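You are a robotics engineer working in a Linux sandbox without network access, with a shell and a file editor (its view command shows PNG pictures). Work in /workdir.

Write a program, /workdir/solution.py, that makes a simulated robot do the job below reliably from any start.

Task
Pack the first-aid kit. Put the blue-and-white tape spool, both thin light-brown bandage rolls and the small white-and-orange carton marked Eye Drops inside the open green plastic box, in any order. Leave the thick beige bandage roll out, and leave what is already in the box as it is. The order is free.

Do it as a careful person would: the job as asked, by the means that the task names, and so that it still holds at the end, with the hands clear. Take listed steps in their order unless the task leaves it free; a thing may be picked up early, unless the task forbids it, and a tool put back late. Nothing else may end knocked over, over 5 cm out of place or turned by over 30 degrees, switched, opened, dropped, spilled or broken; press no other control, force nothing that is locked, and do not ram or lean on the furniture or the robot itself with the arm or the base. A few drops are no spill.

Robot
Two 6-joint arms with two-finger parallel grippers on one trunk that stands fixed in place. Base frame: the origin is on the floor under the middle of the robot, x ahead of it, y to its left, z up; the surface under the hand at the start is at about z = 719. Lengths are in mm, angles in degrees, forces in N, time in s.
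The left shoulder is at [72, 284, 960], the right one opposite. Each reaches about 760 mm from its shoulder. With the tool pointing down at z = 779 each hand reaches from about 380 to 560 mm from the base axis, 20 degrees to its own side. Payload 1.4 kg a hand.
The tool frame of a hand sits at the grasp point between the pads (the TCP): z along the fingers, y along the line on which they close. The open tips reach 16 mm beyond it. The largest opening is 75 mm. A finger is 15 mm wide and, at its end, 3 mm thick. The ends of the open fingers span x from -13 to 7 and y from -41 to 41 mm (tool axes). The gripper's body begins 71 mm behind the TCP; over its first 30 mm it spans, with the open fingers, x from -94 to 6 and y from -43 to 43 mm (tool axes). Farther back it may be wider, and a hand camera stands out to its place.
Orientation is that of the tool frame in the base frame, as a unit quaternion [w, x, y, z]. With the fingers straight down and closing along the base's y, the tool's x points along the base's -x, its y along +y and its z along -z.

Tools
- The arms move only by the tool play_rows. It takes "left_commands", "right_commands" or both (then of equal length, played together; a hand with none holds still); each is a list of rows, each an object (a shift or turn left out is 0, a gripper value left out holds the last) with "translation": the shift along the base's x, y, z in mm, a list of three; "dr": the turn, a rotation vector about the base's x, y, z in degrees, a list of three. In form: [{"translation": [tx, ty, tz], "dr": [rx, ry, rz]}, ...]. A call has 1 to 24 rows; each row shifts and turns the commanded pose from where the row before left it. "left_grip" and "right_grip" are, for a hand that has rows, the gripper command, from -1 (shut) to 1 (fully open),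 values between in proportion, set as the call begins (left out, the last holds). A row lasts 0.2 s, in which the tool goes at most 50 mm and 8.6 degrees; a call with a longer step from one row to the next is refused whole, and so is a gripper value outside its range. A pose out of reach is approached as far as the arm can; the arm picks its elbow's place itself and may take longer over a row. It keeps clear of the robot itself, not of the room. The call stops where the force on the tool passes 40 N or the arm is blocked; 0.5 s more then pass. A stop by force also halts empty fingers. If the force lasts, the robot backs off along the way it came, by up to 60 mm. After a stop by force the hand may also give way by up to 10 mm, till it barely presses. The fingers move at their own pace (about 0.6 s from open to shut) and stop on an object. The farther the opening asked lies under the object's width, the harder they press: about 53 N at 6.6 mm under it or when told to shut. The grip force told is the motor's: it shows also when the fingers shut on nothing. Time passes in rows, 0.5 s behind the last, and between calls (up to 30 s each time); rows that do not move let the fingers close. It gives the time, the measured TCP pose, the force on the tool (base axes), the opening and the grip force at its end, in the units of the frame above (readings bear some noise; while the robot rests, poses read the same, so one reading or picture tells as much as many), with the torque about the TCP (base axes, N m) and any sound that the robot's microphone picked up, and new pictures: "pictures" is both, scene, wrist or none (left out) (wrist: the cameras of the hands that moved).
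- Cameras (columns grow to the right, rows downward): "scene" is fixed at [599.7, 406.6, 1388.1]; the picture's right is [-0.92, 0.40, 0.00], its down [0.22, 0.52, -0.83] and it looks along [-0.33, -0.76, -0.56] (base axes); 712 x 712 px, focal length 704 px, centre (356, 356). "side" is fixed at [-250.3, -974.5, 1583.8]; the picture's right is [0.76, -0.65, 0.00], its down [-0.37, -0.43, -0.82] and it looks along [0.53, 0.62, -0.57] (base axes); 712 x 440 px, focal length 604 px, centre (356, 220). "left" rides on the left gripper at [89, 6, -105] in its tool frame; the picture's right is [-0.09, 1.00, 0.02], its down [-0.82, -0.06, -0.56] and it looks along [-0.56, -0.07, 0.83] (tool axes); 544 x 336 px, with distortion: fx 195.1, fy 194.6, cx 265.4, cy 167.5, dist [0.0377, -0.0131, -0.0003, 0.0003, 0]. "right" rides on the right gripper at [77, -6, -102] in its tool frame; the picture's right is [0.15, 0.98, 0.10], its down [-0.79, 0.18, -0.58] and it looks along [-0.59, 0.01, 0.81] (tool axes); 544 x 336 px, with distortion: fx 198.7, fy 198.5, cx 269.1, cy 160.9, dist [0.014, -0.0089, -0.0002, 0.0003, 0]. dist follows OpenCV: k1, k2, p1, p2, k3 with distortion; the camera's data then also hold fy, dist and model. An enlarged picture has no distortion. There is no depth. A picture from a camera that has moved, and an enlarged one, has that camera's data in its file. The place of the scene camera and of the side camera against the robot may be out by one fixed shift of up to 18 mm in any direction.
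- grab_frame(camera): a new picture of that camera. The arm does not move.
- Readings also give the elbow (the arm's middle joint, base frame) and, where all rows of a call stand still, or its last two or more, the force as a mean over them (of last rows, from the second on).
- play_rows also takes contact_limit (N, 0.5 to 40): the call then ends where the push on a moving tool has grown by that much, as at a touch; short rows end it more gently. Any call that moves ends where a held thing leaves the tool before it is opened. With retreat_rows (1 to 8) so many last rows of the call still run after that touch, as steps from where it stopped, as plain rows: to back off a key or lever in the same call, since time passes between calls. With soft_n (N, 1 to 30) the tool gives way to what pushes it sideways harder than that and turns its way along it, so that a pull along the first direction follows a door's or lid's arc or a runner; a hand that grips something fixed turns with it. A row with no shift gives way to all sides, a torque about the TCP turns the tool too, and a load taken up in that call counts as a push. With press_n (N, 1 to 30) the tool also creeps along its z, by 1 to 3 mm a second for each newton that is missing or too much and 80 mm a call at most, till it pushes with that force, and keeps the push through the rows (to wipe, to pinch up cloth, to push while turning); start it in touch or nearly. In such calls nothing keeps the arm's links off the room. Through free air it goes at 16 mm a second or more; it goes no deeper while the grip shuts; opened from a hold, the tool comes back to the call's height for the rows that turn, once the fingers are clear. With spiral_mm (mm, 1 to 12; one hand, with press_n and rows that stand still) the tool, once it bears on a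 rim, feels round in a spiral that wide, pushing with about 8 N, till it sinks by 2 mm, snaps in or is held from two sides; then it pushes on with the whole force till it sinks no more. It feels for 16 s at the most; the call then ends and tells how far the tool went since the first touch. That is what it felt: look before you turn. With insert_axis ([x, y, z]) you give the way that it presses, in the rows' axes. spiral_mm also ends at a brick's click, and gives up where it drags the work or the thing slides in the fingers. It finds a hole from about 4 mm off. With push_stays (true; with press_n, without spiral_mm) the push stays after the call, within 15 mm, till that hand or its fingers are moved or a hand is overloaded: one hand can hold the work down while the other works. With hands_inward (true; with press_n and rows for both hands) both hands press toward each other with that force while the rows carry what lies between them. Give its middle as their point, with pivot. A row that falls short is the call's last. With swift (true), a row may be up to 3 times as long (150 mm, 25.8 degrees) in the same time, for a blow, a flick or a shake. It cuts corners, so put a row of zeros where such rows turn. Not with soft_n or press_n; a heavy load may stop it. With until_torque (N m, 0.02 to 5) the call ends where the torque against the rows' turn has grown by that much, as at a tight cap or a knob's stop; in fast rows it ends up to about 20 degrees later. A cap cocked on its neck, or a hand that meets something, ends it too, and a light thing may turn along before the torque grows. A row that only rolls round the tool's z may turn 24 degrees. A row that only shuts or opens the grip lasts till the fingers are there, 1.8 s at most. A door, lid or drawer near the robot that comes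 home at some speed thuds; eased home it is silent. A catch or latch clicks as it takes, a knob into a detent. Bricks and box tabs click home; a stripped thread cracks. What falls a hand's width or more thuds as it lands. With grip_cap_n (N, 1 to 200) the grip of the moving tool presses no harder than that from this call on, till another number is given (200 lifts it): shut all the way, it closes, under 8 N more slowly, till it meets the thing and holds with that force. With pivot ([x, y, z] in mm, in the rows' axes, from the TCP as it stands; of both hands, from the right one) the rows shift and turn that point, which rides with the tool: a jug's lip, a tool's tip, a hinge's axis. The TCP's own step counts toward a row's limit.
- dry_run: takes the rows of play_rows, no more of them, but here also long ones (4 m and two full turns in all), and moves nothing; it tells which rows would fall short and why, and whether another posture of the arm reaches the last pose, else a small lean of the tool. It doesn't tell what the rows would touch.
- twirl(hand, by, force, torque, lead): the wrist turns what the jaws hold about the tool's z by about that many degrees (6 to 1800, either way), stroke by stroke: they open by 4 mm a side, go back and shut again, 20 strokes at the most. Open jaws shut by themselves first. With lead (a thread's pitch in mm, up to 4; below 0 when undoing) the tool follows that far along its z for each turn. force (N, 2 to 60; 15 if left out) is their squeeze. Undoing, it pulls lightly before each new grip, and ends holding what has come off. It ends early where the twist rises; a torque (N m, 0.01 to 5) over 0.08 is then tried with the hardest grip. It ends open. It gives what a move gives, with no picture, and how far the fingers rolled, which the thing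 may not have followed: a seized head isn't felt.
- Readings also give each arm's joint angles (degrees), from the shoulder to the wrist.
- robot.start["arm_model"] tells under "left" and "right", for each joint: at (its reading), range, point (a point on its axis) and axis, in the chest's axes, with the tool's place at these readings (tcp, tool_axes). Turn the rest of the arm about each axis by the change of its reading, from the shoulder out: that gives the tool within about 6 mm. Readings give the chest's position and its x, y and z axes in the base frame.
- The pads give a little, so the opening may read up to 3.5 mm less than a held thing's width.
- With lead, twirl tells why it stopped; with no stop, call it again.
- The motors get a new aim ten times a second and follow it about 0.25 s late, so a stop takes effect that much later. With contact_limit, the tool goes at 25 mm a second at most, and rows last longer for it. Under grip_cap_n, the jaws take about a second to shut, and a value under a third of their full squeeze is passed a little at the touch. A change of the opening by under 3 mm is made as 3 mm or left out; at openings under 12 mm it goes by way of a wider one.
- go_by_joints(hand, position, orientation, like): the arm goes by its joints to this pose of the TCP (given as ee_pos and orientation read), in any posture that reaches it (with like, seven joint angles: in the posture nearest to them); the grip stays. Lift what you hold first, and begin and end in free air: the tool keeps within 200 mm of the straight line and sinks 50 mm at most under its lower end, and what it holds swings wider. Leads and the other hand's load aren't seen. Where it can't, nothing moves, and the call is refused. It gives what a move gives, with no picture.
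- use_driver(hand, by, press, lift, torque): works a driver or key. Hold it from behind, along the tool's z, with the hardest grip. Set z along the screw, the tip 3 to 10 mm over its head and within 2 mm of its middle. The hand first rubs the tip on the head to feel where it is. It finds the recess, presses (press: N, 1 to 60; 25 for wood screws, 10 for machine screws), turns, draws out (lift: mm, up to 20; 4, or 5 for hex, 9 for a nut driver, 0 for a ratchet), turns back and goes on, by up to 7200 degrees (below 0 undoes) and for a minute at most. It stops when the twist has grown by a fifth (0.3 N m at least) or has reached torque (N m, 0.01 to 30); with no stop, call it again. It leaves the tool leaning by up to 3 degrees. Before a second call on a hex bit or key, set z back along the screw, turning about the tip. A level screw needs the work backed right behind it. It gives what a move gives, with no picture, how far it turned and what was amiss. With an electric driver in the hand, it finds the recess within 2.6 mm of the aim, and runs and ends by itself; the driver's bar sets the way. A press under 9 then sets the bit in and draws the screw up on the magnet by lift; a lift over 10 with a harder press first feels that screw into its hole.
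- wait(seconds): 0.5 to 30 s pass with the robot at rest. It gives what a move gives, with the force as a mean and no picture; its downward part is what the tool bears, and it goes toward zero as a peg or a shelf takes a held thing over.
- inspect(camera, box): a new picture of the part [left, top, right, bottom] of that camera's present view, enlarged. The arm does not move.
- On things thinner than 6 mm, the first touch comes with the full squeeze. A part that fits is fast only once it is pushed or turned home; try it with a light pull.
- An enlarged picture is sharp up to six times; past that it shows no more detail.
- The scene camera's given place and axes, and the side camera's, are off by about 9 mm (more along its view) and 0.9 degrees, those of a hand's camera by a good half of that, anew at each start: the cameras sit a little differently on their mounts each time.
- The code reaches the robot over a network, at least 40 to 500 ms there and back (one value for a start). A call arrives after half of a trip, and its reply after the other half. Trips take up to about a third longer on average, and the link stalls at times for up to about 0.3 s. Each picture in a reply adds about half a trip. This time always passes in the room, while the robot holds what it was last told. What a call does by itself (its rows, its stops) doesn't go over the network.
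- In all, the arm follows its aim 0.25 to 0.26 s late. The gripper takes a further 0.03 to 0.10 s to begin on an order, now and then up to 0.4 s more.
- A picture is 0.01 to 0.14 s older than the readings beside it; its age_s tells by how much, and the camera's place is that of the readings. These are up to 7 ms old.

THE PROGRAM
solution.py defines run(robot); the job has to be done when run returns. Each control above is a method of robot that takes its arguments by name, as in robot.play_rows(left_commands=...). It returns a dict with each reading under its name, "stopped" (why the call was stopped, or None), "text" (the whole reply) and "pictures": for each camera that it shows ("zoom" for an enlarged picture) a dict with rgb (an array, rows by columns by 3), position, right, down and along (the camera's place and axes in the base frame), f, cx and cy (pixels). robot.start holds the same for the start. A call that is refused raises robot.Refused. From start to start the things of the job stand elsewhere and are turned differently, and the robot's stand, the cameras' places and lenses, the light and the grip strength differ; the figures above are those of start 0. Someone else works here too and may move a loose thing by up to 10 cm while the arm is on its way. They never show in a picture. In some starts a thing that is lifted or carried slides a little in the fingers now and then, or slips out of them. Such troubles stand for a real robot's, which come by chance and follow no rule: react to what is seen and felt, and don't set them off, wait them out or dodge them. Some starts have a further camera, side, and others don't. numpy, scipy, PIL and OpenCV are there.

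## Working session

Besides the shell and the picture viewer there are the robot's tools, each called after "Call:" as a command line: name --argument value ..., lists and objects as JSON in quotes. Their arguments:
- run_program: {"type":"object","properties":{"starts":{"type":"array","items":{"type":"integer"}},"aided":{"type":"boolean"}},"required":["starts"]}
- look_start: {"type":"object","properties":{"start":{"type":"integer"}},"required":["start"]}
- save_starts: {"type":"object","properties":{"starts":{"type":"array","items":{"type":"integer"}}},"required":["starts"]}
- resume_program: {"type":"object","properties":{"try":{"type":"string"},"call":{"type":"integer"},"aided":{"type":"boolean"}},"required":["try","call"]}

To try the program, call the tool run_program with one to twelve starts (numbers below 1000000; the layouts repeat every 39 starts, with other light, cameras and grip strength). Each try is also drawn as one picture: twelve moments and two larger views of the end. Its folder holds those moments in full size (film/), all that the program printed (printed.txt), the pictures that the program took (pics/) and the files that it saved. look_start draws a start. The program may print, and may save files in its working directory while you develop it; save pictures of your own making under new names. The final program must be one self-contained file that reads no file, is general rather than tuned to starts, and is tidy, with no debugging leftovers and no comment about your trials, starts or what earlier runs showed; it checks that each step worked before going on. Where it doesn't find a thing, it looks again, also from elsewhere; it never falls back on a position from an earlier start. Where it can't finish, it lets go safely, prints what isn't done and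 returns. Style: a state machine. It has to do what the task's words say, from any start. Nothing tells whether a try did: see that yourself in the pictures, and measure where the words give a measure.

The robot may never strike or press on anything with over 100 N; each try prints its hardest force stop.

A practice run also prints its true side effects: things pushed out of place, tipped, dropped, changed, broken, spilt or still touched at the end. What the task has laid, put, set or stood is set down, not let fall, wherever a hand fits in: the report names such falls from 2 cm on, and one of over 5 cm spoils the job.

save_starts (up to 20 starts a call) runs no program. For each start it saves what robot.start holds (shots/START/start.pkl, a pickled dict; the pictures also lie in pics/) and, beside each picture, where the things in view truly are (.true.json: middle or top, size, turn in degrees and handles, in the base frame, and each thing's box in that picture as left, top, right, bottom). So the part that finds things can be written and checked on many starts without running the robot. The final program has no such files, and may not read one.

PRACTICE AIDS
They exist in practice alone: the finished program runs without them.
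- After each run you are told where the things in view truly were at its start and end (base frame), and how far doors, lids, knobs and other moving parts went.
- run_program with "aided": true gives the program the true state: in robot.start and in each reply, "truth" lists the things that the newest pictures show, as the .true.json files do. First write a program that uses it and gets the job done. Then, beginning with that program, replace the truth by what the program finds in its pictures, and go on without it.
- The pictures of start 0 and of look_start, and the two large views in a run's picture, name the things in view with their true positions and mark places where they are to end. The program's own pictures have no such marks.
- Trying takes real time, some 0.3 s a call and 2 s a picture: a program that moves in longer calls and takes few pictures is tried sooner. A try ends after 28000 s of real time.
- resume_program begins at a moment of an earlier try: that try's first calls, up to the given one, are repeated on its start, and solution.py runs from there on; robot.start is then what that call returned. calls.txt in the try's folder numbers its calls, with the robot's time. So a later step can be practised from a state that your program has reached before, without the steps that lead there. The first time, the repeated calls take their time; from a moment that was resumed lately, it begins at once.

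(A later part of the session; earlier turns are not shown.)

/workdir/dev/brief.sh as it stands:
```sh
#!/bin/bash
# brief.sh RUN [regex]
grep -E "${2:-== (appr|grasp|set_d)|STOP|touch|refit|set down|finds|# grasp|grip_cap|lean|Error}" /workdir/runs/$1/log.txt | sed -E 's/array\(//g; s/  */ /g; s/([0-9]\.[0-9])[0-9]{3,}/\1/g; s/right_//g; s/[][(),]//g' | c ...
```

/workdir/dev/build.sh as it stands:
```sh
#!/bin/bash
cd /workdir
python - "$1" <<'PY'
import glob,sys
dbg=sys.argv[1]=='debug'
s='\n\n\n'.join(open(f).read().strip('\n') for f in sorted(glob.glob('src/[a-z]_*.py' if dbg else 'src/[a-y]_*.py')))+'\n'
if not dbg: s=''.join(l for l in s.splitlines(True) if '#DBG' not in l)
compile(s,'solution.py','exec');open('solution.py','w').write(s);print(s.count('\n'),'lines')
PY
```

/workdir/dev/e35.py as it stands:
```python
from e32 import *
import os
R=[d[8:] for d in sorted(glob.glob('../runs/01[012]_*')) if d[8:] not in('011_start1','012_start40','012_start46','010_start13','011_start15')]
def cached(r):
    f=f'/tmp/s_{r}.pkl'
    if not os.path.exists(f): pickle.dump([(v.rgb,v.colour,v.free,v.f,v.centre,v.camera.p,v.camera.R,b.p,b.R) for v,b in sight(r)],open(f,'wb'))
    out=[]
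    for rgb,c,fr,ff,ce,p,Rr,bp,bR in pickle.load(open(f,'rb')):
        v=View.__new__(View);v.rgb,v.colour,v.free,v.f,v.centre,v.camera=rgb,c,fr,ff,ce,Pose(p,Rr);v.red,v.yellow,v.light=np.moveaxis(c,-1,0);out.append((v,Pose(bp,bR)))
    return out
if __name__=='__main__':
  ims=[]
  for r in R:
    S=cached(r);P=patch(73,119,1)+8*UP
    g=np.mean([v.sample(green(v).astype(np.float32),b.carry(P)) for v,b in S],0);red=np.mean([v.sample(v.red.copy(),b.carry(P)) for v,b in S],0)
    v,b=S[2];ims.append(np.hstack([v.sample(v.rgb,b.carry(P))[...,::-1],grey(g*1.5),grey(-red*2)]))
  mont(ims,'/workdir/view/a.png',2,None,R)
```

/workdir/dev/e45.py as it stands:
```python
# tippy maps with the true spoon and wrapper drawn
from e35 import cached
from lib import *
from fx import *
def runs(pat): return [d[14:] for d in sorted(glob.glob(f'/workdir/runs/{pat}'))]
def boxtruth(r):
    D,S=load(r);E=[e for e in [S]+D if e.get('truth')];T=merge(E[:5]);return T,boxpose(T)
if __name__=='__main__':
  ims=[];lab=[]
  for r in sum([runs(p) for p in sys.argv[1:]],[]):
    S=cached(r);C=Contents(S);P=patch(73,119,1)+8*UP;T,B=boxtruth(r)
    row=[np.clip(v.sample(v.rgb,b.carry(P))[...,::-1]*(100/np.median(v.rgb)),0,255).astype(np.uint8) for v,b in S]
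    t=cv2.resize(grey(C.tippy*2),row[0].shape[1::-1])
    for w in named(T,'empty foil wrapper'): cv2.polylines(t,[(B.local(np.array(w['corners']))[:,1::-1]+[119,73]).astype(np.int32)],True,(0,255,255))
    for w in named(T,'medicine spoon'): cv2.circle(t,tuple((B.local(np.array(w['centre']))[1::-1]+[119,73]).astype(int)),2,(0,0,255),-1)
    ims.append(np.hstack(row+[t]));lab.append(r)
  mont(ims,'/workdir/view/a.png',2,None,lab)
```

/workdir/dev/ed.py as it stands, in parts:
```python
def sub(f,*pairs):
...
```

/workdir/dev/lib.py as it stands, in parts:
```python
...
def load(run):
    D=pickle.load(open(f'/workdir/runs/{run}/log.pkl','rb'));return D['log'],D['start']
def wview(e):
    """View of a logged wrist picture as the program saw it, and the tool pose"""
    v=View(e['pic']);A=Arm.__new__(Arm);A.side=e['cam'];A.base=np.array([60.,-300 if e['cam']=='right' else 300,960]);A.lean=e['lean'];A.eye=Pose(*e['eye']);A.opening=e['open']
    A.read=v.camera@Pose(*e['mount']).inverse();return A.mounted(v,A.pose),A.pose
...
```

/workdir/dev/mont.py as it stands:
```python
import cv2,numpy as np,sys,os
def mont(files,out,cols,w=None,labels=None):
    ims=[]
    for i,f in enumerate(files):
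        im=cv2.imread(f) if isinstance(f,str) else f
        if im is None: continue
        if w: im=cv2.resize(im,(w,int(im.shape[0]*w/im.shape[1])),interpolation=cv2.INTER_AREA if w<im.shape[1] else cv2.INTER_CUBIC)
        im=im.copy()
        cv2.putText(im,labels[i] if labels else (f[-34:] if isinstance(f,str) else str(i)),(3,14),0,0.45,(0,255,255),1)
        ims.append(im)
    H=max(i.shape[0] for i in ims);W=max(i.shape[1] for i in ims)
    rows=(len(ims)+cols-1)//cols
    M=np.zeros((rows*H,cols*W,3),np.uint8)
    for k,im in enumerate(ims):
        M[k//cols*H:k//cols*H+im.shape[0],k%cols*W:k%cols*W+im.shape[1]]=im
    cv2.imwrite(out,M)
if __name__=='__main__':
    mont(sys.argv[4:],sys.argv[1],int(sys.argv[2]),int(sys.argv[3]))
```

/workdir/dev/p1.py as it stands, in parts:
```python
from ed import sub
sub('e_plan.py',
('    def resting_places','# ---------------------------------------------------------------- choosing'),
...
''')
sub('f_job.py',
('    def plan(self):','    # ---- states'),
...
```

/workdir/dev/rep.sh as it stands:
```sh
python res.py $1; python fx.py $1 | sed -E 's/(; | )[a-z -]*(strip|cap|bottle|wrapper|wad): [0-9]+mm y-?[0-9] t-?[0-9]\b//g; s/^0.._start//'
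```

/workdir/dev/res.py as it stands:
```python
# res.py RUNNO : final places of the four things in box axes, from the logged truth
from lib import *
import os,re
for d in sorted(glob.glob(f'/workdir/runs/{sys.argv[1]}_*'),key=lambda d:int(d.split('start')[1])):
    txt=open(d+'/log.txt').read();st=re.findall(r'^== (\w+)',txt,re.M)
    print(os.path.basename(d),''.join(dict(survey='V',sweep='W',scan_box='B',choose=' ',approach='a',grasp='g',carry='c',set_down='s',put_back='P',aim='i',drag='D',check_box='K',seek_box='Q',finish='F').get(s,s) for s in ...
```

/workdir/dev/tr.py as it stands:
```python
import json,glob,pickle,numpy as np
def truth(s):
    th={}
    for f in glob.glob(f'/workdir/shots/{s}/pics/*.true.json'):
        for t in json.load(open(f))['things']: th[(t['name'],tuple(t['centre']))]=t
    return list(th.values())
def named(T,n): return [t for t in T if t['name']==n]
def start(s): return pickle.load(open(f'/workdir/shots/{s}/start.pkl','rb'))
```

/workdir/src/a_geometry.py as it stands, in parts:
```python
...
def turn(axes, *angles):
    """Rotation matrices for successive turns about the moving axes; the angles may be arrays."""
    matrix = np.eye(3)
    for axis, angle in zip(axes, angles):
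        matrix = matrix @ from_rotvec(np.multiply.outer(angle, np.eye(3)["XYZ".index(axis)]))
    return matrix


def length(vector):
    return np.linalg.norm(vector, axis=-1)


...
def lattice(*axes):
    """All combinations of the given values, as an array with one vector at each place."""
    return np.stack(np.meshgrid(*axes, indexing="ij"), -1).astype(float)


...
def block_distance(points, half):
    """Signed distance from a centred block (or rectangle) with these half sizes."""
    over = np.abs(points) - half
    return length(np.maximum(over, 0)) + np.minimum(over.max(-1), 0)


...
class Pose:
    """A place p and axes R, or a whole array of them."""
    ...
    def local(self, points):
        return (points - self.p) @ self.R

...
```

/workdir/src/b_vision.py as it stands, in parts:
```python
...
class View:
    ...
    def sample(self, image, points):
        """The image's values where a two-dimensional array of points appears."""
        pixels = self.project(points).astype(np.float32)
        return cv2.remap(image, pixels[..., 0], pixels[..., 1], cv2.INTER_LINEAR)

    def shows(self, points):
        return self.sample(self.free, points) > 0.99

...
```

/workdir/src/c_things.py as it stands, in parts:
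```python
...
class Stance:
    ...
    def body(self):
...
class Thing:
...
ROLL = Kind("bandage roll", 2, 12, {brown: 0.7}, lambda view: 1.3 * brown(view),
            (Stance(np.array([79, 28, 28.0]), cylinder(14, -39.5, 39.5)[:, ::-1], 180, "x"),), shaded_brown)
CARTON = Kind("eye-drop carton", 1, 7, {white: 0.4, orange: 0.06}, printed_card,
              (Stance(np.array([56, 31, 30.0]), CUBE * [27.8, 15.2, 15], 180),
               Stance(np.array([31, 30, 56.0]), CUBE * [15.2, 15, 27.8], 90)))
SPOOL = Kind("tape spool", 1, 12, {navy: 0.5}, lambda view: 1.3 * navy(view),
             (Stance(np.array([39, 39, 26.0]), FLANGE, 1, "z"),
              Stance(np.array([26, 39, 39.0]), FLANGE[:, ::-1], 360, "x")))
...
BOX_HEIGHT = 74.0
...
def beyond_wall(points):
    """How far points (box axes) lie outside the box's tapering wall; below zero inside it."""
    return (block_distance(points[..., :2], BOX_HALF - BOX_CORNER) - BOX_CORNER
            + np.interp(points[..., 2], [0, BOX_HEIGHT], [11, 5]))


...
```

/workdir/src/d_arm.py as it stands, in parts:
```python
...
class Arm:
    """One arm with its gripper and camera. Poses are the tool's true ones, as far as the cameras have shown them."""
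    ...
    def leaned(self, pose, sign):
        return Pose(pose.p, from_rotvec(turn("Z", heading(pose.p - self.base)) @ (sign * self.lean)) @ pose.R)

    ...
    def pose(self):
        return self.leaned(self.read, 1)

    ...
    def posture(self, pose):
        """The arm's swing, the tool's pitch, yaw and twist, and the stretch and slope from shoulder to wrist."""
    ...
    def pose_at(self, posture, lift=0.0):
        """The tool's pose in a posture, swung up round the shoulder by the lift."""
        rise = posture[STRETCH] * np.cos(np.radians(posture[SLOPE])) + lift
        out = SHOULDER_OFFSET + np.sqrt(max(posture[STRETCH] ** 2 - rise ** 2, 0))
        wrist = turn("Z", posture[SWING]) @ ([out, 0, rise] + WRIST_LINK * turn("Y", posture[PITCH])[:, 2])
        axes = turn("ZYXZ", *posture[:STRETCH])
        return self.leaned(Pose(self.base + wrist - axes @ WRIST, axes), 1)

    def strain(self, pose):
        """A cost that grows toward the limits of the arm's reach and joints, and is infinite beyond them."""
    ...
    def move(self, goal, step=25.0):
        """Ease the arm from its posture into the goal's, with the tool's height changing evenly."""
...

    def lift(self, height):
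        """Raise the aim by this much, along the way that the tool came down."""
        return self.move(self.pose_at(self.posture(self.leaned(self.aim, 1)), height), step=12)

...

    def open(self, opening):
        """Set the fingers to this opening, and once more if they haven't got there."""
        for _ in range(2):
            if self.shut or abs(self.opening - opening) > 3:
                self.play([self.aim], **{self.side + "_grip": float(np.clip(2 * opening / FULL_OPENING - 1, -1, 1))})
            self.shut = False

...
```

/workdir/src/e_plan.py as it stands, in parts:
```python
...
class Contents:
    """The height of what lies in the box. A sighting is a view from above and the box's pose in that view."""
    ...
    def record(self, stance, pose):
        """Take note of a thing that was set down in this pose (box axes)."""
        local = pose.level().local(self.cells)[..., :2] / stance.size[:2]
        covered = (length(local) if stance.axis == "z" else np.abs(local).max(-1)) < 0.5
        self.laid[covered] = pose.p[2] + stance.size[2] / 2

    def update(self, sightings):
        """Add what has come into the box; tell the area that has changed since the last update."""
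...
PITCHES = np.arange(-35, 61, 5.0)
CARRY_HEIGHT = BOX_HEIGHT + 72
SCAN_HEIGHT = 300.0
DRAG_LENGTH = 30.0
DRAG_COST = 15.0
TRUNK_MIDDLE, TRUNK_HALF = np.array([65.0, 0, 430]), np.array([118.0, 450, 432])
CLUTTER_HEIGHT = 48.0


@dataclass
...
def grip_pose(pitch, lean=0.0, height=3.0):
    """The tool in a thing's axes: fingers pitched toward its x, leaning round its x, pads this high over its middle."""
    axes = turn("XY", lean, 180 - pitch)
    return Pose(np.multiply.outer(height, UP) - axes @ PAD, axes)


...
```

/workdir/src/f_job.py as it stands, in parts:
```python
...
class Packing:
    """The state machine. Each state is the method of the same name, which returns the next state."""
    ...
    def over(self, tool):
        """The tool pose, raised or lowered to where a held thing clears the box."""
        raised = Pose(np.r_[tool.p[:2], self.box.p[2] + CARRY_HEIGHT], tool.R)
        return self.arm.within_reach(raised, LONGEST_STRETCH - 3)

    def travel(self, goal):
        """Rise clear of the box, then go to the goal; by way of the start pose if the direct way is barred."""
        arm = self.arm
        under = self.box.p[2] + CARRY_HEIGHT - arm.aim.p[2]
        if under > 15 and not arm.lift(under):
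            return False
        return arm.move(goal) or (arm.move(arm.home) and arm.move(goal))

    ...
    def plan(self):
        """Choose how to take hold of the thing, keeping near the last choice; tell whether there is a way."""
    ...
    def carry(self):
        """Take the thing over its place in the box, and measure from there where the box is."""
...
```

View /workdir/view/a.png

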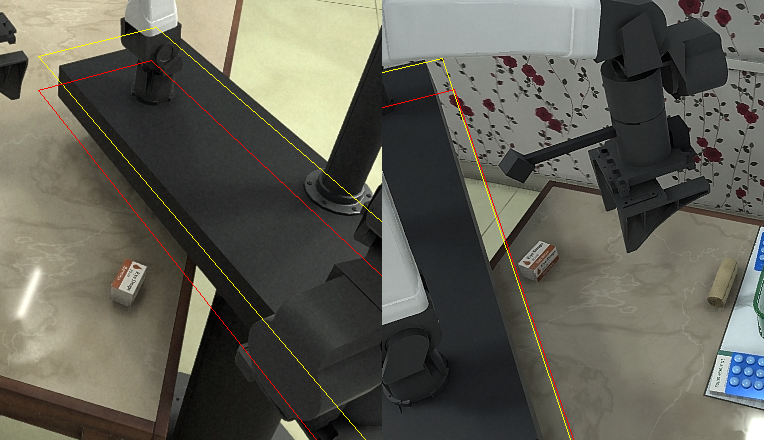

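```bash
cd /workdir/dev; cat > e73.py <<'E'
from e45 import *
r=sys.argv[1];S=cached(r);C=Contents(S);C.changed=lambda a,b:C.ground<-1;T,B=boxtruth(r);D,S0=load(r)
J=Packing(type('R',(),dict(start=S0)));J.note=lambda *a:0;J.box=B;J.contents=C
C.record(ROLL.stances[0],Pose(np.array([24,60,22.]),turn('Z',70)));C.update(None)
k={'e':CARTON,'b':ROLL,'t':SPOOL}[sys.argv[2]];xs=eval(sys.argv[3]);ys=eval(sys.argv[4]);print('box',B.p,'  y:',ys)
for x in xs:
    print(x,end=': ')
    for y in ys:
        o=[]
        for yaw in eval(sys.argv[5]):
            J.thing=Thing(k,k.stances[0],Pose(np.array([x,y,B.p[2]+k.stances[0].size[2]/2]),turn('Z',yaw)));J.hold=None;J.neighbours=[]
            if beyond_wall(B.local(J.thing.pose.carry(k.stances[0].body()))).min()<3: o.append('#');continue
            o.append(('%.0f'%J.hold.cost if J.hold.grip else 'D')+('w' if J.thing.stance.size[1]>50 else '') if J.plan() else '-')
        print('%-15s'%','.join(o),end='|')
    print()
E
python e73.py 022_start124 e '[175,190,205,220,250]' '[-450,-350,-250,-150,-50,50]' '[0,45,90,135]' > /tmp/a.txt & python e73.py 022_start125 b '[440,480,520,560,600,640]' '[-320,-280,-240,-200,-140,-60]' '[20,50,80]' > /tmp/b.txt; wait; cat /tmp/a.txt /tmp/b.txt
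```

```text
box [ 598.0 -379.0  716.0]   y: [-450, -350, -250, -150, -50, 50]
175: -,161w,-,125   |-,-,-,-        |-,-,-,-        |-,-,-,-        |-,-,-,-        |-,-,-,-        |
190: 110,159w,160w,121|137,-,178w,-   |137,-,178w,-   |137,-,178w,-   |137,-,178w,-   |137,-,178w,-   |
205: 75,154w,125w,121|121,-,157w,-   |121,-,157w,-   |121,-,157w,-   |121,-,157w,194 |121,-,157w,191 |
220: 67,86,98,102   |119,109,99,111 |119,109,99,111 |119,109,98,104 |119,109,98,90  |121,109,98,87  |
250: 67,37,37,66    |86,61,38,66    |86,61,38,66    |86,61,37,65    |86,61,37,47    |86,61,37,43    |
box [ 649.0 -366.0  723.0]   y: [-320, -280, -240, -200, -140, -60]
440: 19,19,22       |19,19,21       |19,19,20       |19,19,19       |19,19,19       |19,19,19       |
480: 25,43,44       |19,19,27       |19,19,20       |19,19,19       |19,19,19       |19,19,19       |
520: #,-,-          |62,88,92       |22,27,41       |19,19,32       |19,19,19       |19,19,19       |
560: #,#,#          |#,#,#          |87,-,111       |20,37,42       |19,19,30       |19,19,19       |
600: #,#,#          |#,#,#          |D,#,#          |50,54,68       |19,19,55       |19,19,26       |
640: #,#,#          |#,#,#          |#,#,#          |61,D,111       |19,52,97       |21,24,58       |
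```

```bash
cd /workdir/dev; cat > e74.py <<'E'
from lib import *
A=[];ims=[];lab=[]
for run in ('022_start124','021_start119','021_start118','020_start119'):
  D,S=load(run)
  for e in D:
    if e.get('cam')=='right' and e['state'] in('approach','aim','sweep'):
        v,tool=wview(e);c=v.camera.p
        if c[0]>260: continue
        ys=np.linspace(c[1]-120,c[1]+120,25);xs=np.arange(100,240,1.)
        P=lattice(ys,xs,[862])[:,:,0][...,[1,0,2]];L=v.sample(v.light,P);sh=v.shows(P)
        g=np.where(sh[:,4:]&sh[:,:-4],L[:,4:]-L[:,:-4],0);ok=g.max(1)>0.3
        if ok.sum()>10:
            x=np.median(xs[2:-2][g.argmax(1)][ok]);print(run,e['n'],c,x,ok.sum());A.append((c[0],c[2],x))
A=np.array(A);d=np.c_[A[:,2]-A[:,0],862-A[:,1]];n=np.c_[-d[:,1],d[:,0]];n/=length(n)[:,None];print(np.linalg.lstsq(n,(n*A[:,:2]).sum(1))[0])
E
python e74.py
```

```text
022_start124 78 [232.5 -99.8 991.7] 178.0 13
022_start124 80 [ 163.1  -47.3 1035.6] 154.0 22
022_start124 209 [234.4 -79.8 984.8] 180.0 13
022_start124 214 [198.8 -82.5 915.4] 179.0 14
021_start119 75 [ 193.7 -385.5  999.2] 174.5 18
021_start119 78 [ 173.7 -369.9  929.6] 171.0 19
021_start119 117 [ 218.7  -72.4 1003.0] 192.5 24
021_start119 123 [210.8 -59.9 999.9] 191.5 24
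021_start119 129 [ 209.3  -59.8 1000.7] 190.0 25
021_start119 135 [ 212.9  -63.7 1002.1] 187.5 24
021_start119 138 [195.7 -46.8 926.9] 179.0 17
021_start118 66 [ 228.9 -243.4  987.5] 181.0 19
021_start118 68 [ 222.9 -222.8  989.9] 178.0 20
021_start118 71 [ 213.1 -214.0  914.0] 196.0 14
021_start118 74 [ 214.6 -221.7  988.1] 176.0 18
[ 175.7  842.1]
```

```bash
cd /workdir/dev; awk '/== aim eye/{f=1} /== set_down eye/{f=0} f' ../runs/021_start119/log.txt | sed -E 's/array\(//g; s/  */ /g; s/([0-9]\.[0-9])[0-9]{3,}/\1/g; s/right_//g; s/[][(),]//g; s/ r t=[0-9.]+//' | cut -c1-150; python - <<'E'
from lib import *
import json
o=[]
for s in range(20):
    T=[t for f in glob.glob(f'/workdir/shots/{s}/pics/*.true.json') for t in (lambda j:j if isinstance(j,list) else j.get('things',[]))(json.load(open(f))) if t['name']=='eye drop carton']
    if T: o.append(tuple(int(x) for x in T[0]['centre'][:2]))
print(sorted(o))
E
```

```text
== aim eye-drop carton
 76 n=7 p= 213.9 -345.4 830.2 lag= 24.8 -13.7 43.1 F= 1.9 -0.6 0.5 o=74.9 g=0.0 
 77 n=7 p= 221.6 -344.3 803.7 lag=-9.6 0.6 25.3 F= 0.1 -1.2 1.7 o=74.9 g=0.0 
 78 picture right
 # refine 0.82 1.6 3.0 1.5 -0.0 0.0 0.8
 # grasp 55 201 31.0 -12.0  229.7 -342.4 760.5 190.0 4.0 -21.0 237.0
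 cpu 0.15
== grasp eye-drop carton
 79 n=1 p= 220.5 -343.9 801.8 lag=-0.2 0.5 -0.7 F=0.1 0.7 0.3 o=55.1 g=0.0 grip=0.47 
 80 n=4 p= 222.6 -342.1 796.0 lag=-2.3 -1.3 5.1 F= 3.5 -0.3 0.0 o=55.1 g=0.0 
 81 n=4 p= 226.5 -342.0 786.9 lag=-3.8 0.3 9.0 F=-2.9 -0.4 2.1 o=55.1 g=0.0 
 82 n=4 p= 228.2 -341.9 778.2 lag=-2.0 0.2 6.6 F=-0.7 -0.2 2.3 o=55.1 g=0.1 
 83 n=4 p= 227.8 -342.5 768.7 lag=-0.8 0.7 7.6 F=-1.9 0.4 1.6 o=55.1 g=0.2 
 84 n=4 p= 227.1 -342.1 761.7 lag=0.2 0.0 6.1 F=-1.4 -0.6 2.0 o=55.1 g=0.0 
 85 n=3 p= 230.1 -342.3 759.4 lag=-1.9 0.4 1.8 F=0.2 0.2 0.7 o=55.1 g=0.0 
 # at grasp  0.4 0.1 -1.1
 86 n=6 p= 230.1 -342.4 759.4 lag=-0.4 0.3 -0.5 F=0.0 0.0 1.6 o=32.0 g=5.2 grip_cap_n=7.00 grip=-1.00 
 cpu 0.03
== carry eye-drop carton
 # set down 16.23  16.0 -30.0 27.0  90.0 0.0 -18.0 173.0 -3.0 -15.0 494.0
 87 n=13 p= 188.1 -338.9 871.3 lag= 41.6 -3.2 -112.4 F= 1.6 0.1 -0.6 o=32.0 g=5.0 
 88 n=20 p=468.0 -20.4 874.3 lag=-283.5 -317.2 -1.0 F=-7.4 -5.4 -1.5 o=32.0 g=5.4 
 89 picture right
 # refit 0.89 -1.5 -3.4 -3.1 -1.2 0.2 -0.2
 cpu 0.09
[(236, -338), (254, -202), (304, -101), (313, -28), (318, -115), (343, -101), (350, -27), (354, -253), (357, -7), (367, -287), (372, -273), (374, -228), (376, -104), (430, -172), (447, -57), (463, -67), (474, -119), (506, -161), (512, -51), (541, -53)]
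```

```bash
cd /workdir/dev; python - <<'E'
from ed import sub
sub('f_job.py','''        """The tool pose, raised or lowered to where a held thing clears the box."""
        raised = Pose(np.r_[tool.p[:2], self.box.p[2] + CARRY_HEIGHT], tool.R)
''','''        """The tool pose, raised or lowered to where a held thing clears the box and the trunk."""
        raised = Pose(np.array([max(tool.p[0], CARRY_AHEAD), tool.p[1], self.box.p[2] + CARRY_HEIGHT]), tool.R)
''','''        if under > 15 and not arm.lift(under):''','''        if under > 15 and not arm.move(self.over(arm.lifted(under)), step=12):''')
sub('e_plan.py','''CARRY_HEIGHT = BOX_HEIGHT + 72
''','''TRUNK_MIDDLE, TRUNK_HALF = np.array([65.0, 0, 430]), np.array([118.0, 450, 432])
CARRY_AHEAD = TRUNK_MIDDLE[0] + TRUNK_HALF[0] + 55
CARRY_HEIGHT = BOX_HEIGHT + 72
''','''DRAG_COST = 15.0
TRUNK_MIDDLE, TRUNK_HALF = np.array([65.0, 0, 430]), np.array([118.0, 450, 432])
''','''DRAG_COST = 15.0
''')
sub('d_arm.py',('    def lift(self, height):','    def open('),'''    def lifted(self, height):
        """The aim, raised by this much along the way that the tool came down."""
        return self.pose_at(self.posture(self.leaned(self.aim, 1)), height)

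    def ease_off(self):
        """Take the push off whatever bears the tool."""
        self.move(self.lifted(max(self.trail - self.slack, 0)), step=12)

''')
E
cat ed.py; sed -n '/def lifted/,$p' ../src/d_arm.py; grep -n "\.lift(" ../src/*.py
cat > e75.py <<'E'
# least distance of the TCP path to the trunk on the way from a near carton to the box
from lib import *
D,S0=load('022_start124');A=Arm(type('R',(),dict(start=S0)),'right');out=[]
A.play=lambda aims:out.append(np.array([a.p for a in aims])) or True
for y in(-450,-340,-200,-50,60):
  for pitch,yaw in((-20,15),(-20,40),(-10,-40),(0,90),(20,150)):
    st=Pose(np.array([CARRY_AHEAD,y,865.]),turn('Z',yaw)@grip_pose(pitch).R);o=[]
    if not np.isfinite(A.strain(st)): continue
    for g in (Pose(np.array([600,-370,865.]),turn('Z',-40)@grip_pose(10).R),Pose(np.array([470,-20,865.]),turn('Z',40)@grip_pose(10).R),A.home):
        A.aim=st;A.move(g);o.append(block_distance(out[-1]-TRUNK_MIDDLE,TRUNK_HALF).min())
    print(y,pitch,yaw,np.array(o),end=' | ')
E
python e75.py
```

```text
def sub(f,*pairs):
    p='/workdir/src/'+f;s=open(p).read()
    for a,b in zip(pairs[::2],pairs[1::2]):
        if isinstance(a,tuple):
            i=s.index(a[0]);j=s.index(a[1],i+1) if a[1] else len(s);s=s[:i]+b+s[j:]
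        else:
            assert s.count(a)==1,(s.count(a),a);s=s.replace(a,b)
    open(p,'w').write(s)
    def lifted(self, height):
        """The aim, raised by this much along the way that the tool came down."""
        return self.pose_at(self.posture(self.leaned(self.aim, 1)), height)

    def ease_off(self):
        """Take the push off whatever bears the tool."""
        self.move(self.lifted(max(self.trail - self.slack, 0)), step=12)

    def open(self, opening):
        """Set the fingers to this opening, and once more if they haven't got there."""
        for _ in range(2):
            if self.shut or abs(self.opening - opening) > 3:
                self.play([self.aim], **{self.side + "_grip": float(np.clip(2 * opening / FULL_OPENING - 1, -1, 1))})
            self.shut = False

    def close(self, squeeze):
        self.play([self.aim] * 6, grip_cap_n=squeeze, **{self.side + "_grip": -1.0})
        self.shut = True
-450 -20 15 [ 56.2  56.4  55.9] | -450 -20 40 [ 56.0  56.2  55.6] | -450 -10 -40 [ 57.1  57.1  57.4] | -340 -20 15 [ 57.3  57.3  56.9] | -340 -20 40 [ 56.4  56.8  56.1] | -340 -10 -40 [ 57.8  56.7  56.8] | -340 0 90 [ 56.0  56.4  55.5] | -200 -20 15 [ 57.0  58.0  57.2] | -200 -20 40 [ 56.5  57.8  56.5] | -200 -10 -40 [ 57.8  56.4  55.9] | -200 0 90 [ 55.9  58.0  55.7] | -50 -20 15 [ 57.1  56.6  56.3] | -50 -20 40 [ 56.6  57.2  56.8] | -50 -10 -40 [ 56.5  55.9  55.7] | -50 0 90 [ 56.1  57.4  56.4] | -50 20 150 [ 55.6  55.8  55.6] | 60 -10 -40 [ 56.4  55.6  55.8] | 60 0 90 [ 56.4  57.9  57.2] | 60 20 150 [ 55.7  55.8  55.8] | 
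```

```bash
cd /workdir/dev; bash build.sh debug
```

```text
1553 lines
```

Call:
run_program --starts '[124,157,158]' --aided true

```text
start 124: the program ran to its end; ended at 392 s after 206 calls; force stops 0; side effects: none; picture: runs/023_start124/film.png
truly, at the start (base frame, mm): tape spool middle [662.0, -241.0, 729.0], turned 42.0 degrees; first-aid box middle [598.0, -379.0, 753.0], turned -132.0 degrees; bandage roll middle [528.0, -142.0, 729.0]; bandage roll middle [479.0, -238.0, 728.0]; eye drop carton middle [313.0, -28.0, 731.0], turned 38.0 degrees; tablet strip middle [449.0, -413.0, 730.0], turned -127.0 degrees; plaster pack middle [441.0, -406.0, 722.0], turned -127.0 degrees; antiseptic bottle middle [538.0, -323.0, 732.0], turned -42.0 degrees; bottle cap middle [567.0, -291.0, 732.0], turned -42.0 degrees; ointment tube middle [491.0, -461.0, 722.0], turned -36.0 degrees; tube cap middle [468.0, -493.0, 727.0], turned -36.0 degrees; medicine spoon middle [541.0, -397.0, 723.0], turned -131.0 degrees; short tablet strip middle [591.0, -295.0, 735.0], turned 47.0 degrees; cut tablet strip middle [581.0, -324.0, 722.0], turned -132.0 degrees; vitamin strip middle [572.0, -374.0, 722.0], turned -131.0 degrees; tablet strip middle [592.0, -216.0, 719.0], turned -38.0 degrees
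truly, at the end (base frame, mm): tape spool middle [530.0, -326.0, 757.0], turned 35.0 degrees; first-aid box middle [598.0, -377.0, 753.0], turned -132.0 degrees; bandage roll middle [622.0, -431.0, 737.0]; bandage roll middle [627.0, -369.0, 762.0]; eye drop carton middle [567.0, -368.0, 740.0], turned -43.0 degrees; tablet strip middle [449.0, -413.0, 730.0], turned -127.0 degrees; plaster pack middle [441.0, -406.0, 722.0], turned -127.0 degrees; antiseptic bottle middle [539.0, -322.0, 732.0], turned -42.0 degrees; bottle cap middle [568.0, -290.0, 732.0], turned -42.0 degrees; ointment tube middle [491.0, -461.0, 722.0], turned -36.0 degrees; tube cap middle [468.0, -493.0, 727.0], turned -36.0 degrees; medicine spoon middle [541.0, -396.0, 723.0], turned -131.0 degrees; short tablet strip middle [592.0, -293.0, 735.0], turned 48.0 degrees; cut tablet strip middle [581.0, -323.0, 722.0], turned -132.0 degrees; vitamin strip middle [572.0, -372.0, 722.0], turned -131.0 degrees; empty foil wrapper middle [579.0, -403.0, 725.0], its own corners [[560.0, -376.0, 725.0], [547.0, -404.0, 726.0], [599.0, -429.0, 724.0], [612.0, -401.0, 724.0]], 100% lying open

start 157: the program ran to its end; ended at 390 s after 205 calls; force stops 0; side effects: none; picture: runs/023_start157/film.png
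truly, at the start (base frame, mm): tape spool middle [685.0, -350.0, 736.0], turned 135.0 degrees; first-aid box middle [587.0, -453.0, 760.0], turned -138.0 degrees; bandage roll middle [542.0, -211.0, 736.0]; bandage roll middle [483.0, -301.0, 735.0]; eye drop carton middle [254.0, -202.0, 738.0], turned 16.0 degrees; plaster pack middle [426.0, -469.0, 729.0], turned -127.0 degrees; tablet strip middle [434.0, -476.0, 737.0], turned -127.0 degrees; antiseptic bottle middle [532.0, -392.0, 739.0], turned -48.0 degrees; bottle cap middle [564.0, -363.0, 738.0], turned -48.0 degrees; ointment tube middle [471.0, -524.0, 729.0], turned -42.0 degrees; tube cap middle [445.0, -553.0, 734.0], turned -42.0 degrees; medicine spoon middle [528.0, -465.0, 730.0], turned -137.0 degrees; short tablet strip middle [589.0, -369.0, 742.0], turned 41.0 degrees; cut tablet strip middle [576.0, -397.0, 729.0], turned -138.0 degrees; vitamin strip middle [562.0, -446.0, 729.0], turned -137.0 degrees; tablet strip middle [598.0, -291.0, 726.0], turned -44.0 degrees
truly, at the end (base frame, mm): tape spool middle [647.0, -514.0, 749.0], turned 146.0 degrees; first-aid box middle [587.0, -453.0, 760.0], turned -138.0 degrees; bandage roll middle [604.0, -508.0, 743.0]; bandage roll middle [618.0, -447.0, 768.0]; eye drop carton middle [559.0, -440.0, 747.0], turned -52.0 degrees; plaster pack middle [426.0, -469.0, 729.0], turned -127.0 degrees; tablet strip middle [434.0, -476.0, 737.0], turned -127.0 degrees; antiseptic bottle middle [533.0, -392.0, 739.0], turned -48.0 degrees; bottle cap middle [565.0, -363.0, 738.0], turned -48.0 degrees; ointment tube middle [471.0, -524.0, 729.0], turned -42.0 degrees; tube cap middle [445.0, -553.0, 734.0], turned -42.0 degrees; medicine spoon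 middle [528.0, -465.0, 730.0], turned -137.0 degrees; short tablet strip middle [589.0, -369.0, 742.0], turned 41.0 degrees; cut tablet strip middle [576.0, -397.0, 729.0], turned -138.0 degrees; vitamin strip middle [563.0, -445.0, 729.0], turned -138.0 degrees; tablet strip middle [598.0, -291.0, 726.0], turned -44.0 degrees

start 158: the program ran to its end; ended at 494 s after 247 calls; force stops 0; side effects: none; picture: runs/023_start158/film.png
truly, at the start (base frame, mm): tape spool middle [340.0, 92.0, 741.0], turned 174.0 degrees; first-aid box middle [478.0, 13.0, 765.0], turned -38.0 degrees; bandage roll middle [247.0, -74.0, 740.0]; bandage roll middle [346.0, -117.0, 739.0]; eye drop carton middle [236.0, -338.0, 743.0], turned 17.0 degrees; tablet strip middle [316.0, -5.0, 730.0], turned 56.0 degrees; cotton wool wad middle [389.0, 35.0, 736.0]; short tablet strip middle [395.0, 0.0, 747.0], turned 142.0 degrees; bottle cap middle [393.0, -25.0, 743.0], turned 52.0 degrees; cotton bud pouch middle [416.0, 139.0, 735.0]; cut tablet strip middle [424.0, -8.0, 733.0], turned -38.0 degrees; antiseptic bottle middle [470.0, 58.0, 746.0], turned -37.0 degrees; antiseptic bottle middle [427.0, -51.0, 743.0], turned 52.0 degrees; vitamin strip middle [475.0, -13.0, 734.0], turned -37.0 degrees; plaster pack middle [513.0, -148.0, 733.0], turned -63.0 degrees; tablet strip middle [523.0, -143.0, 741.0], turned -62.0 degrees
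truly, at the end (base frame, mm): tape spool middle [428.0, -51.0, 769.0], turned -173.0 degrees; first-aid box middle [478.0, 13.0, 765.0], turned -38.0 degrees; bandage roll middle [453.0, 42.0, 774.0]; bandage roll middle [537.0, 57.0, 747.0]; eye drop carton middle [475.0, -19.0, 752.0], turned 72.0 degrees; cotton bud pouch middle [416.0, 139.0, 735.0]; antiseptic bottle middle [427.0, -51.0, 743.0], turned 52.0 degrees; plaster pack middle [513.0, -148.0, 733.0], turned -63.0 degrees; bottle cap middle [393.0, -25.0, 743.0], turned 52.0 degrees; tablet strip middle [523.0, -143.0, 741.0], turned -62.0 degrees; cotton wool wad middle [389.0, 35.0, 736.0]; tablet strip middle [316.0, -5.0, 730.0], turned 56.0 degrees; short tablet strip middle [395.0, 0.0, 747.0], turned 142.0 degrees; foil tablet strip middle [476.0, 197.0, 731.0], turned -40.0 degrees; cut tablet strip middle [424.0, -8.0, 733.0], turned -38.0 degrees; antiseptic bottle middle [469.0, 58.0, 746.0], turned -37.0 degrees
truly, parts that move: left bench drawer slides from 0 (shut) to 330 (open) mm: 0 at the start, 0 to 0 on the way, 0 at the end
```

```bash
cd /workdir/dev; bash rep.sh 023; python pe.py 023 | head -3; bash brief.sh 023_start157 '==|# ' 160 | grep -A14 'approach tape' | head -16;  bash brief.sh 023_start158 '==|# ' 160 | grep -v 'sight\|choose\|lean\|pitch' | sed -n '5,200p' | awk '{printf "%s;", $0}' | sed 's/bandage roll//g; s/eye-drop carton//g; s/tape spool//g; s/== /\n/g' | cut -c1-200
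```

```text
023_start124 VKB aigcsB aaigcsB aigcsB aigcsB V F 
023_start157 VKB aigcsB aigcsB aigcsB aigcsB V F 
023_start158 VKB aigcsB achange_armsKB a aaiaaigcsB aigcsB aaigcscsB V F 
124 band(-25,16,46)y77t7 band(24,54,21)y72t1 eye (14,-29,24)y89t0 tape(8,-85,41)y167t4 | 
157 band(-27,16,45)y107t1 band(24,52,20)y62t1 eye (12,-28,24)y86t0 tape(-4,85,26)y104t50 |
158 band(-38,7,46)y94t1 band(19,71,19)y139t1 eye (17,-27,24)y110t0 tape(0,-81,41)y45t2 |
start124 b(24,60,y70 l0 t0) e(-5,3,-5,y2) T(7,-0,-7) | e(16,-30,y90 l0 t0) e(2,2,-0,y-1) T(2,-0,1) | b(-28,10,y80 l10 t0) e(3,-6,-1,y-3) T(1,-1,8) | t(8,-80,y90 l0 t6) e(-4,3,-5) T(4,1,-8)
start157 b(24,60,y60 l0 t0) e(-10,3,-2,y1) T(3,-1,1) | e(12,-30,y90 l6 t-30) e(4,2,-3,y-3) T(2,-0,12) | b(-28,15,y100 l10 t0) e(3,-1,-2,y-1) T(3,-0,5) | t(-12,85,y90 l0 t6) e(-4,-7,-5) T(3,-1,7)
start158 b(20,65,y140 l20 t-0) e(6,2,-2,y-1) T(2,-5,1) | e(20,-30,y110 l-6 t-12) e(1,3,-2,y1) T(2,-0,11) | b(-32,10,y100 l0 t-24) e(-4,5,-7,y-6) T(3,0,4) | t(0,-80,y90 l0 t12) e(-1,-0,-2) T(8,-1,-3)
== approach tape spool
 # pitch costs 152.0 104.0 93.0 86.0 64.0 39.0 10.0 2.0 1.0 2.0 3.0 3.0 5.0 12.0 11.0 35.0 48.0 61.0 65.0 80.0
 # grasp 45 39.0 42.0  679.9 -350.7 744.5 146.0 31.0 41.0 499.0
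 # finds 't' 1.0  682.3 -353.5 730.3 -5.0
 # grasp 45 39.0 40.0  678.4 -348.9 737.4 147.0 28.0 40.0 501.0
== aim tape spool
 # refine 1.0  5.1 -4.6 5.6  0.5 1.0 -0.0
 # grasp 45 39.0 40.0  683.2 -354.0 742.7 147.0 28.0 39.0 505.0
== grasp tape spool
 # at grasp  0.4 -0.6 0.4
== carry tape spool
 # set down 13.47 -12.0 85.0 31.0 90.0 0.0 6.0 147.0 16.0 25.0 502.0
 # refit 0.91  1.4 -7.1 1.9  1.0 1.7 -0.1
== set_down tape spool
 # touch 8.46  2.9 -1.8 7.4
 # gain 0.0;
approach ; # grasp 18 28.0 15.0  340.2 -127.3 751.7 163.0 -2.0 -16.0 462.0; # finds 'b' 0.93  348.1 -136.0 750.4 140.0; # grasp 18 28.0 15.0  345.2 -133.6 759.6 163.0 -2.0 -14.0 471.0;
aim ; # refine 0.63 3.2 0.7 0.5  0.0 0.0 -0.2; # grasp 18 28.0 15.0  342.3 -132.1 760.1 163.0 -2.0 -14.0 468.0;
grasp ; # at grasp -0.6 0.5 0.4;
carry ; # set down 4.57 20.0 65.0 20.8 -40.0 20.0 -0.0 152.0 -0.0 50.0 431.0; # refit 0.99 5.1 3.3 0.6  1.5 -1.7 0.1;
set_down ; # touch 4.67  4.5 -2.3 1.1;
scan_box ; # gain 2997.0;
approach ; # grasp 223 285 31.0 17.4 24.4 -0.0  227.7 -346.4 767.2 138.0 48.0 69.0 509.0; # finds 'e' 0.68  222.9 -369.5 751.9 16.0; # grasp None;
change_arms ;
check_box ;
scan_box ; # gain 0.0;
approach ; # grasp 41 172 31.0 42.0 438.4 195.0 750.3 135.0 1.0 2.0 463.0; # finds ;
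approach ; # grasp 42 175 31.0 -10.0  222.2 -369.7 762.2 186.0 5.0 -27.0 220.0; # finds 'e' 0.93  230.6 -342.2 738.8 15.0; # grasp 59 152 31.0 -15.0  230.4 -342.2 753.1 191.0 5.0 -19.0 242.0;
approach ; # grasp 59 172 31.0 -15.0  230.4 -342.2 753.1 191.0 5.0 -19.0 242.0; # finds 'e' 0.96  228.5 -344.1 747.3 16.0; # grasp 47 179 31.0 -12.0  228.1 -344.2 757.6 189.0 4.0 -21.0 231.0;
aim ; # refine 0.0 -0.0 2.9 0.2 -0.0 -0.0 0.0;
approach ; # grasp 47 239 31.0 -12.0  228.1 -344.2 757.6 189.0 4.0 -21.0 231.0; # finds 'e' 0.83  252.2 -293.7 742.3 17.0; # grasp 47 184 31.0 -15.0  252.1 -293.7 752.6 192.0 3.0 -11.0 264.0;
approach ; # grasp 46 204 31.0 -15.0  252.1 -293.7 752.6 192.0 3.0 -11.0 264.0; # finds 'e' 0.93  254.7 -291.9 743.4 14.0; # grasp 46 199 31.0 -15.0  254.6 -291.9 753.7 192.0 2.0 -8.0 268.0;
aim ; # refine 0.93 -0.3 1.3 -0.2 -0.0 -0.0 -0.1; # grasp 45 241 31.0 -15.0  254.0 -290.7 753.4 192.0 2.0 -8.0 267.0;
grasp ; # at grasp -1.0 0.3 0.2;
carry ; # set down 29.12  20.0 -30.0 26.0 110.0 -6.0 -12.0 177.0 6.0 -30.0 494.0; # refit 0.95  7.6 1.9 -7.2 -0.4 0.0 1.0;
set_down ; # touch -6.16  1.9 0.8 10.7;
scan_box ; # gain 2448.0;
approach ; # grasp 56 28.0 -15.0 237.0 -82.2 752.9 187.0 -14.0 73.0 287.0; # finds 'b' 0.92 240.4 -76.9 749.0 139.0; # grasp 47 28.0 -10.0 240.3 -75.9 759.2 184.0 -10.0 78.0 287.0;
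aim ; # refine 0.75  3.1 -4.7 -6.7  0.0 -0.1 0.3; # grasp 55 28.0 -12.0 241.3 -70.6 752.5 185.0 -12.0 77.0 293.0;
grasp ; # at grasp  1.2 1.1 -1.5;
carry ; # set down 33.4 -32.0 10.0 53.0 100.0 0.0 -24.0 166.0 -4.0 -18.0 487.0; # refit 1.0  3.3 1.2 -2.3 -0.8 0.3 1.3;
set_down ; # touch 0.84 1.9 2.0 4.4;
scan_box ; # gain 2745.0;
approach ; # grasp 59 39.0 40.0 334.2 75.9 748.8 138.0 7.0 10.0 318.0; # finds 't' 1.0 340.5 102.2 745.5 -6.0; # grasp 58 39.0 40.0 336.0 98.1 752.6 139.0 9.0 12.0 338.0;
approach ; # grasp 58 39.0 40.0 336.0 98.1 752.6 139.0 9.0 12.0 338.0; # finds 't' 1.0 340.2 100.3 746.2 -1.0; # grasp 58 39.0 40.0 335.8 96.2 753.3 139.0 9.0 12.0 336.0;
aim ; # refine 1.0 -2.2 2.4 0.3 -0.1 0.3 0.0; # grasp 58 39.0 40.0 333.7 98.7 753.6 139.0 9.0 12.0 337.0;
grasp ; # at grasp 1.1 1.0 0.5;
carry ; # set down 28.9 16.0 25.0 26.8 10.0 0.0 0.0 165.0 38.0 71.0 474.0; # refit 0.96 15.8 0.9 0.2  0.4 -1.2 0.4;
set_down ; # touch 12.11  3.2 3.2 24.2;
carry ; # set down 53.64  0.0 -80.0 43.0 90.0 0.0 12.0 151.0 -8.0 -14.0 338.0; # refit 0.89 11.4 -0.0 -5.0 -0.7 0.5 0.4;
set_down ; # touch 11.53  6.8 4.3 -3.4;
scan_box ; # gain 1935.0;
survey ; # leads 'eye-' 0.41 434.1 219.8 747.9;
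finish ;
```

```bash
cd /workdir; bash dev/build.sh; grep -n -i "dbg\|note(\|truth\|open(\"\|pickle\|start [0-9]\|trial" solution.py; awk 'length>120' solution.py; python -m pyflakes solution.py 2>&1 | head; python - <<'E'
import ast,re,collections
s=open('/workdir/solution.py').read();t=ast.parse(s)
names=[n.name for n in ast.walk(t) if isinstance(n,(ast.FunctionDef,ast.ClassDef))]+[x.id for n in t.body if isinstance(n,ast.Assign) for tg in n.targets for x in ast.walk(tg) if isinstance(x,ast.Name)]
print('unused:',[n for n in names if len(re.findall(r'\b'+n+r'\b',s))<2])
E
ls runs/023_start124
```

```text
1479 lines
377:        trial = Pose(spot, turn("Z", yaw))
378:        facing, sight = trial.R @ marked.mean(0), view.camera.p - spot
381:        points, normals = view.outline(trial.carry(marked), 32)
386:            best, pose = score.max(), trial.shifted(shifts[score.argmax(), 0])
python3.13: No module named pyflakes
unused: ['__matmul__', '__getitem__', 'seek_box', 'sweep', 'scan_box', 'choose', 'approach', 'change_arms', 'check_box', 'set_down', 'YAW', 'TWIST']
calls.txt
film
film.png
log.pkl
log.txt
pics
printed.txt
solution.py
```

```bash
cd /workdir; sed -i 's/\btrial\b/guess/g' src/c_things.py; bash dev/build.sh; python -c "import solution"
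```

```text
1479 lines
```

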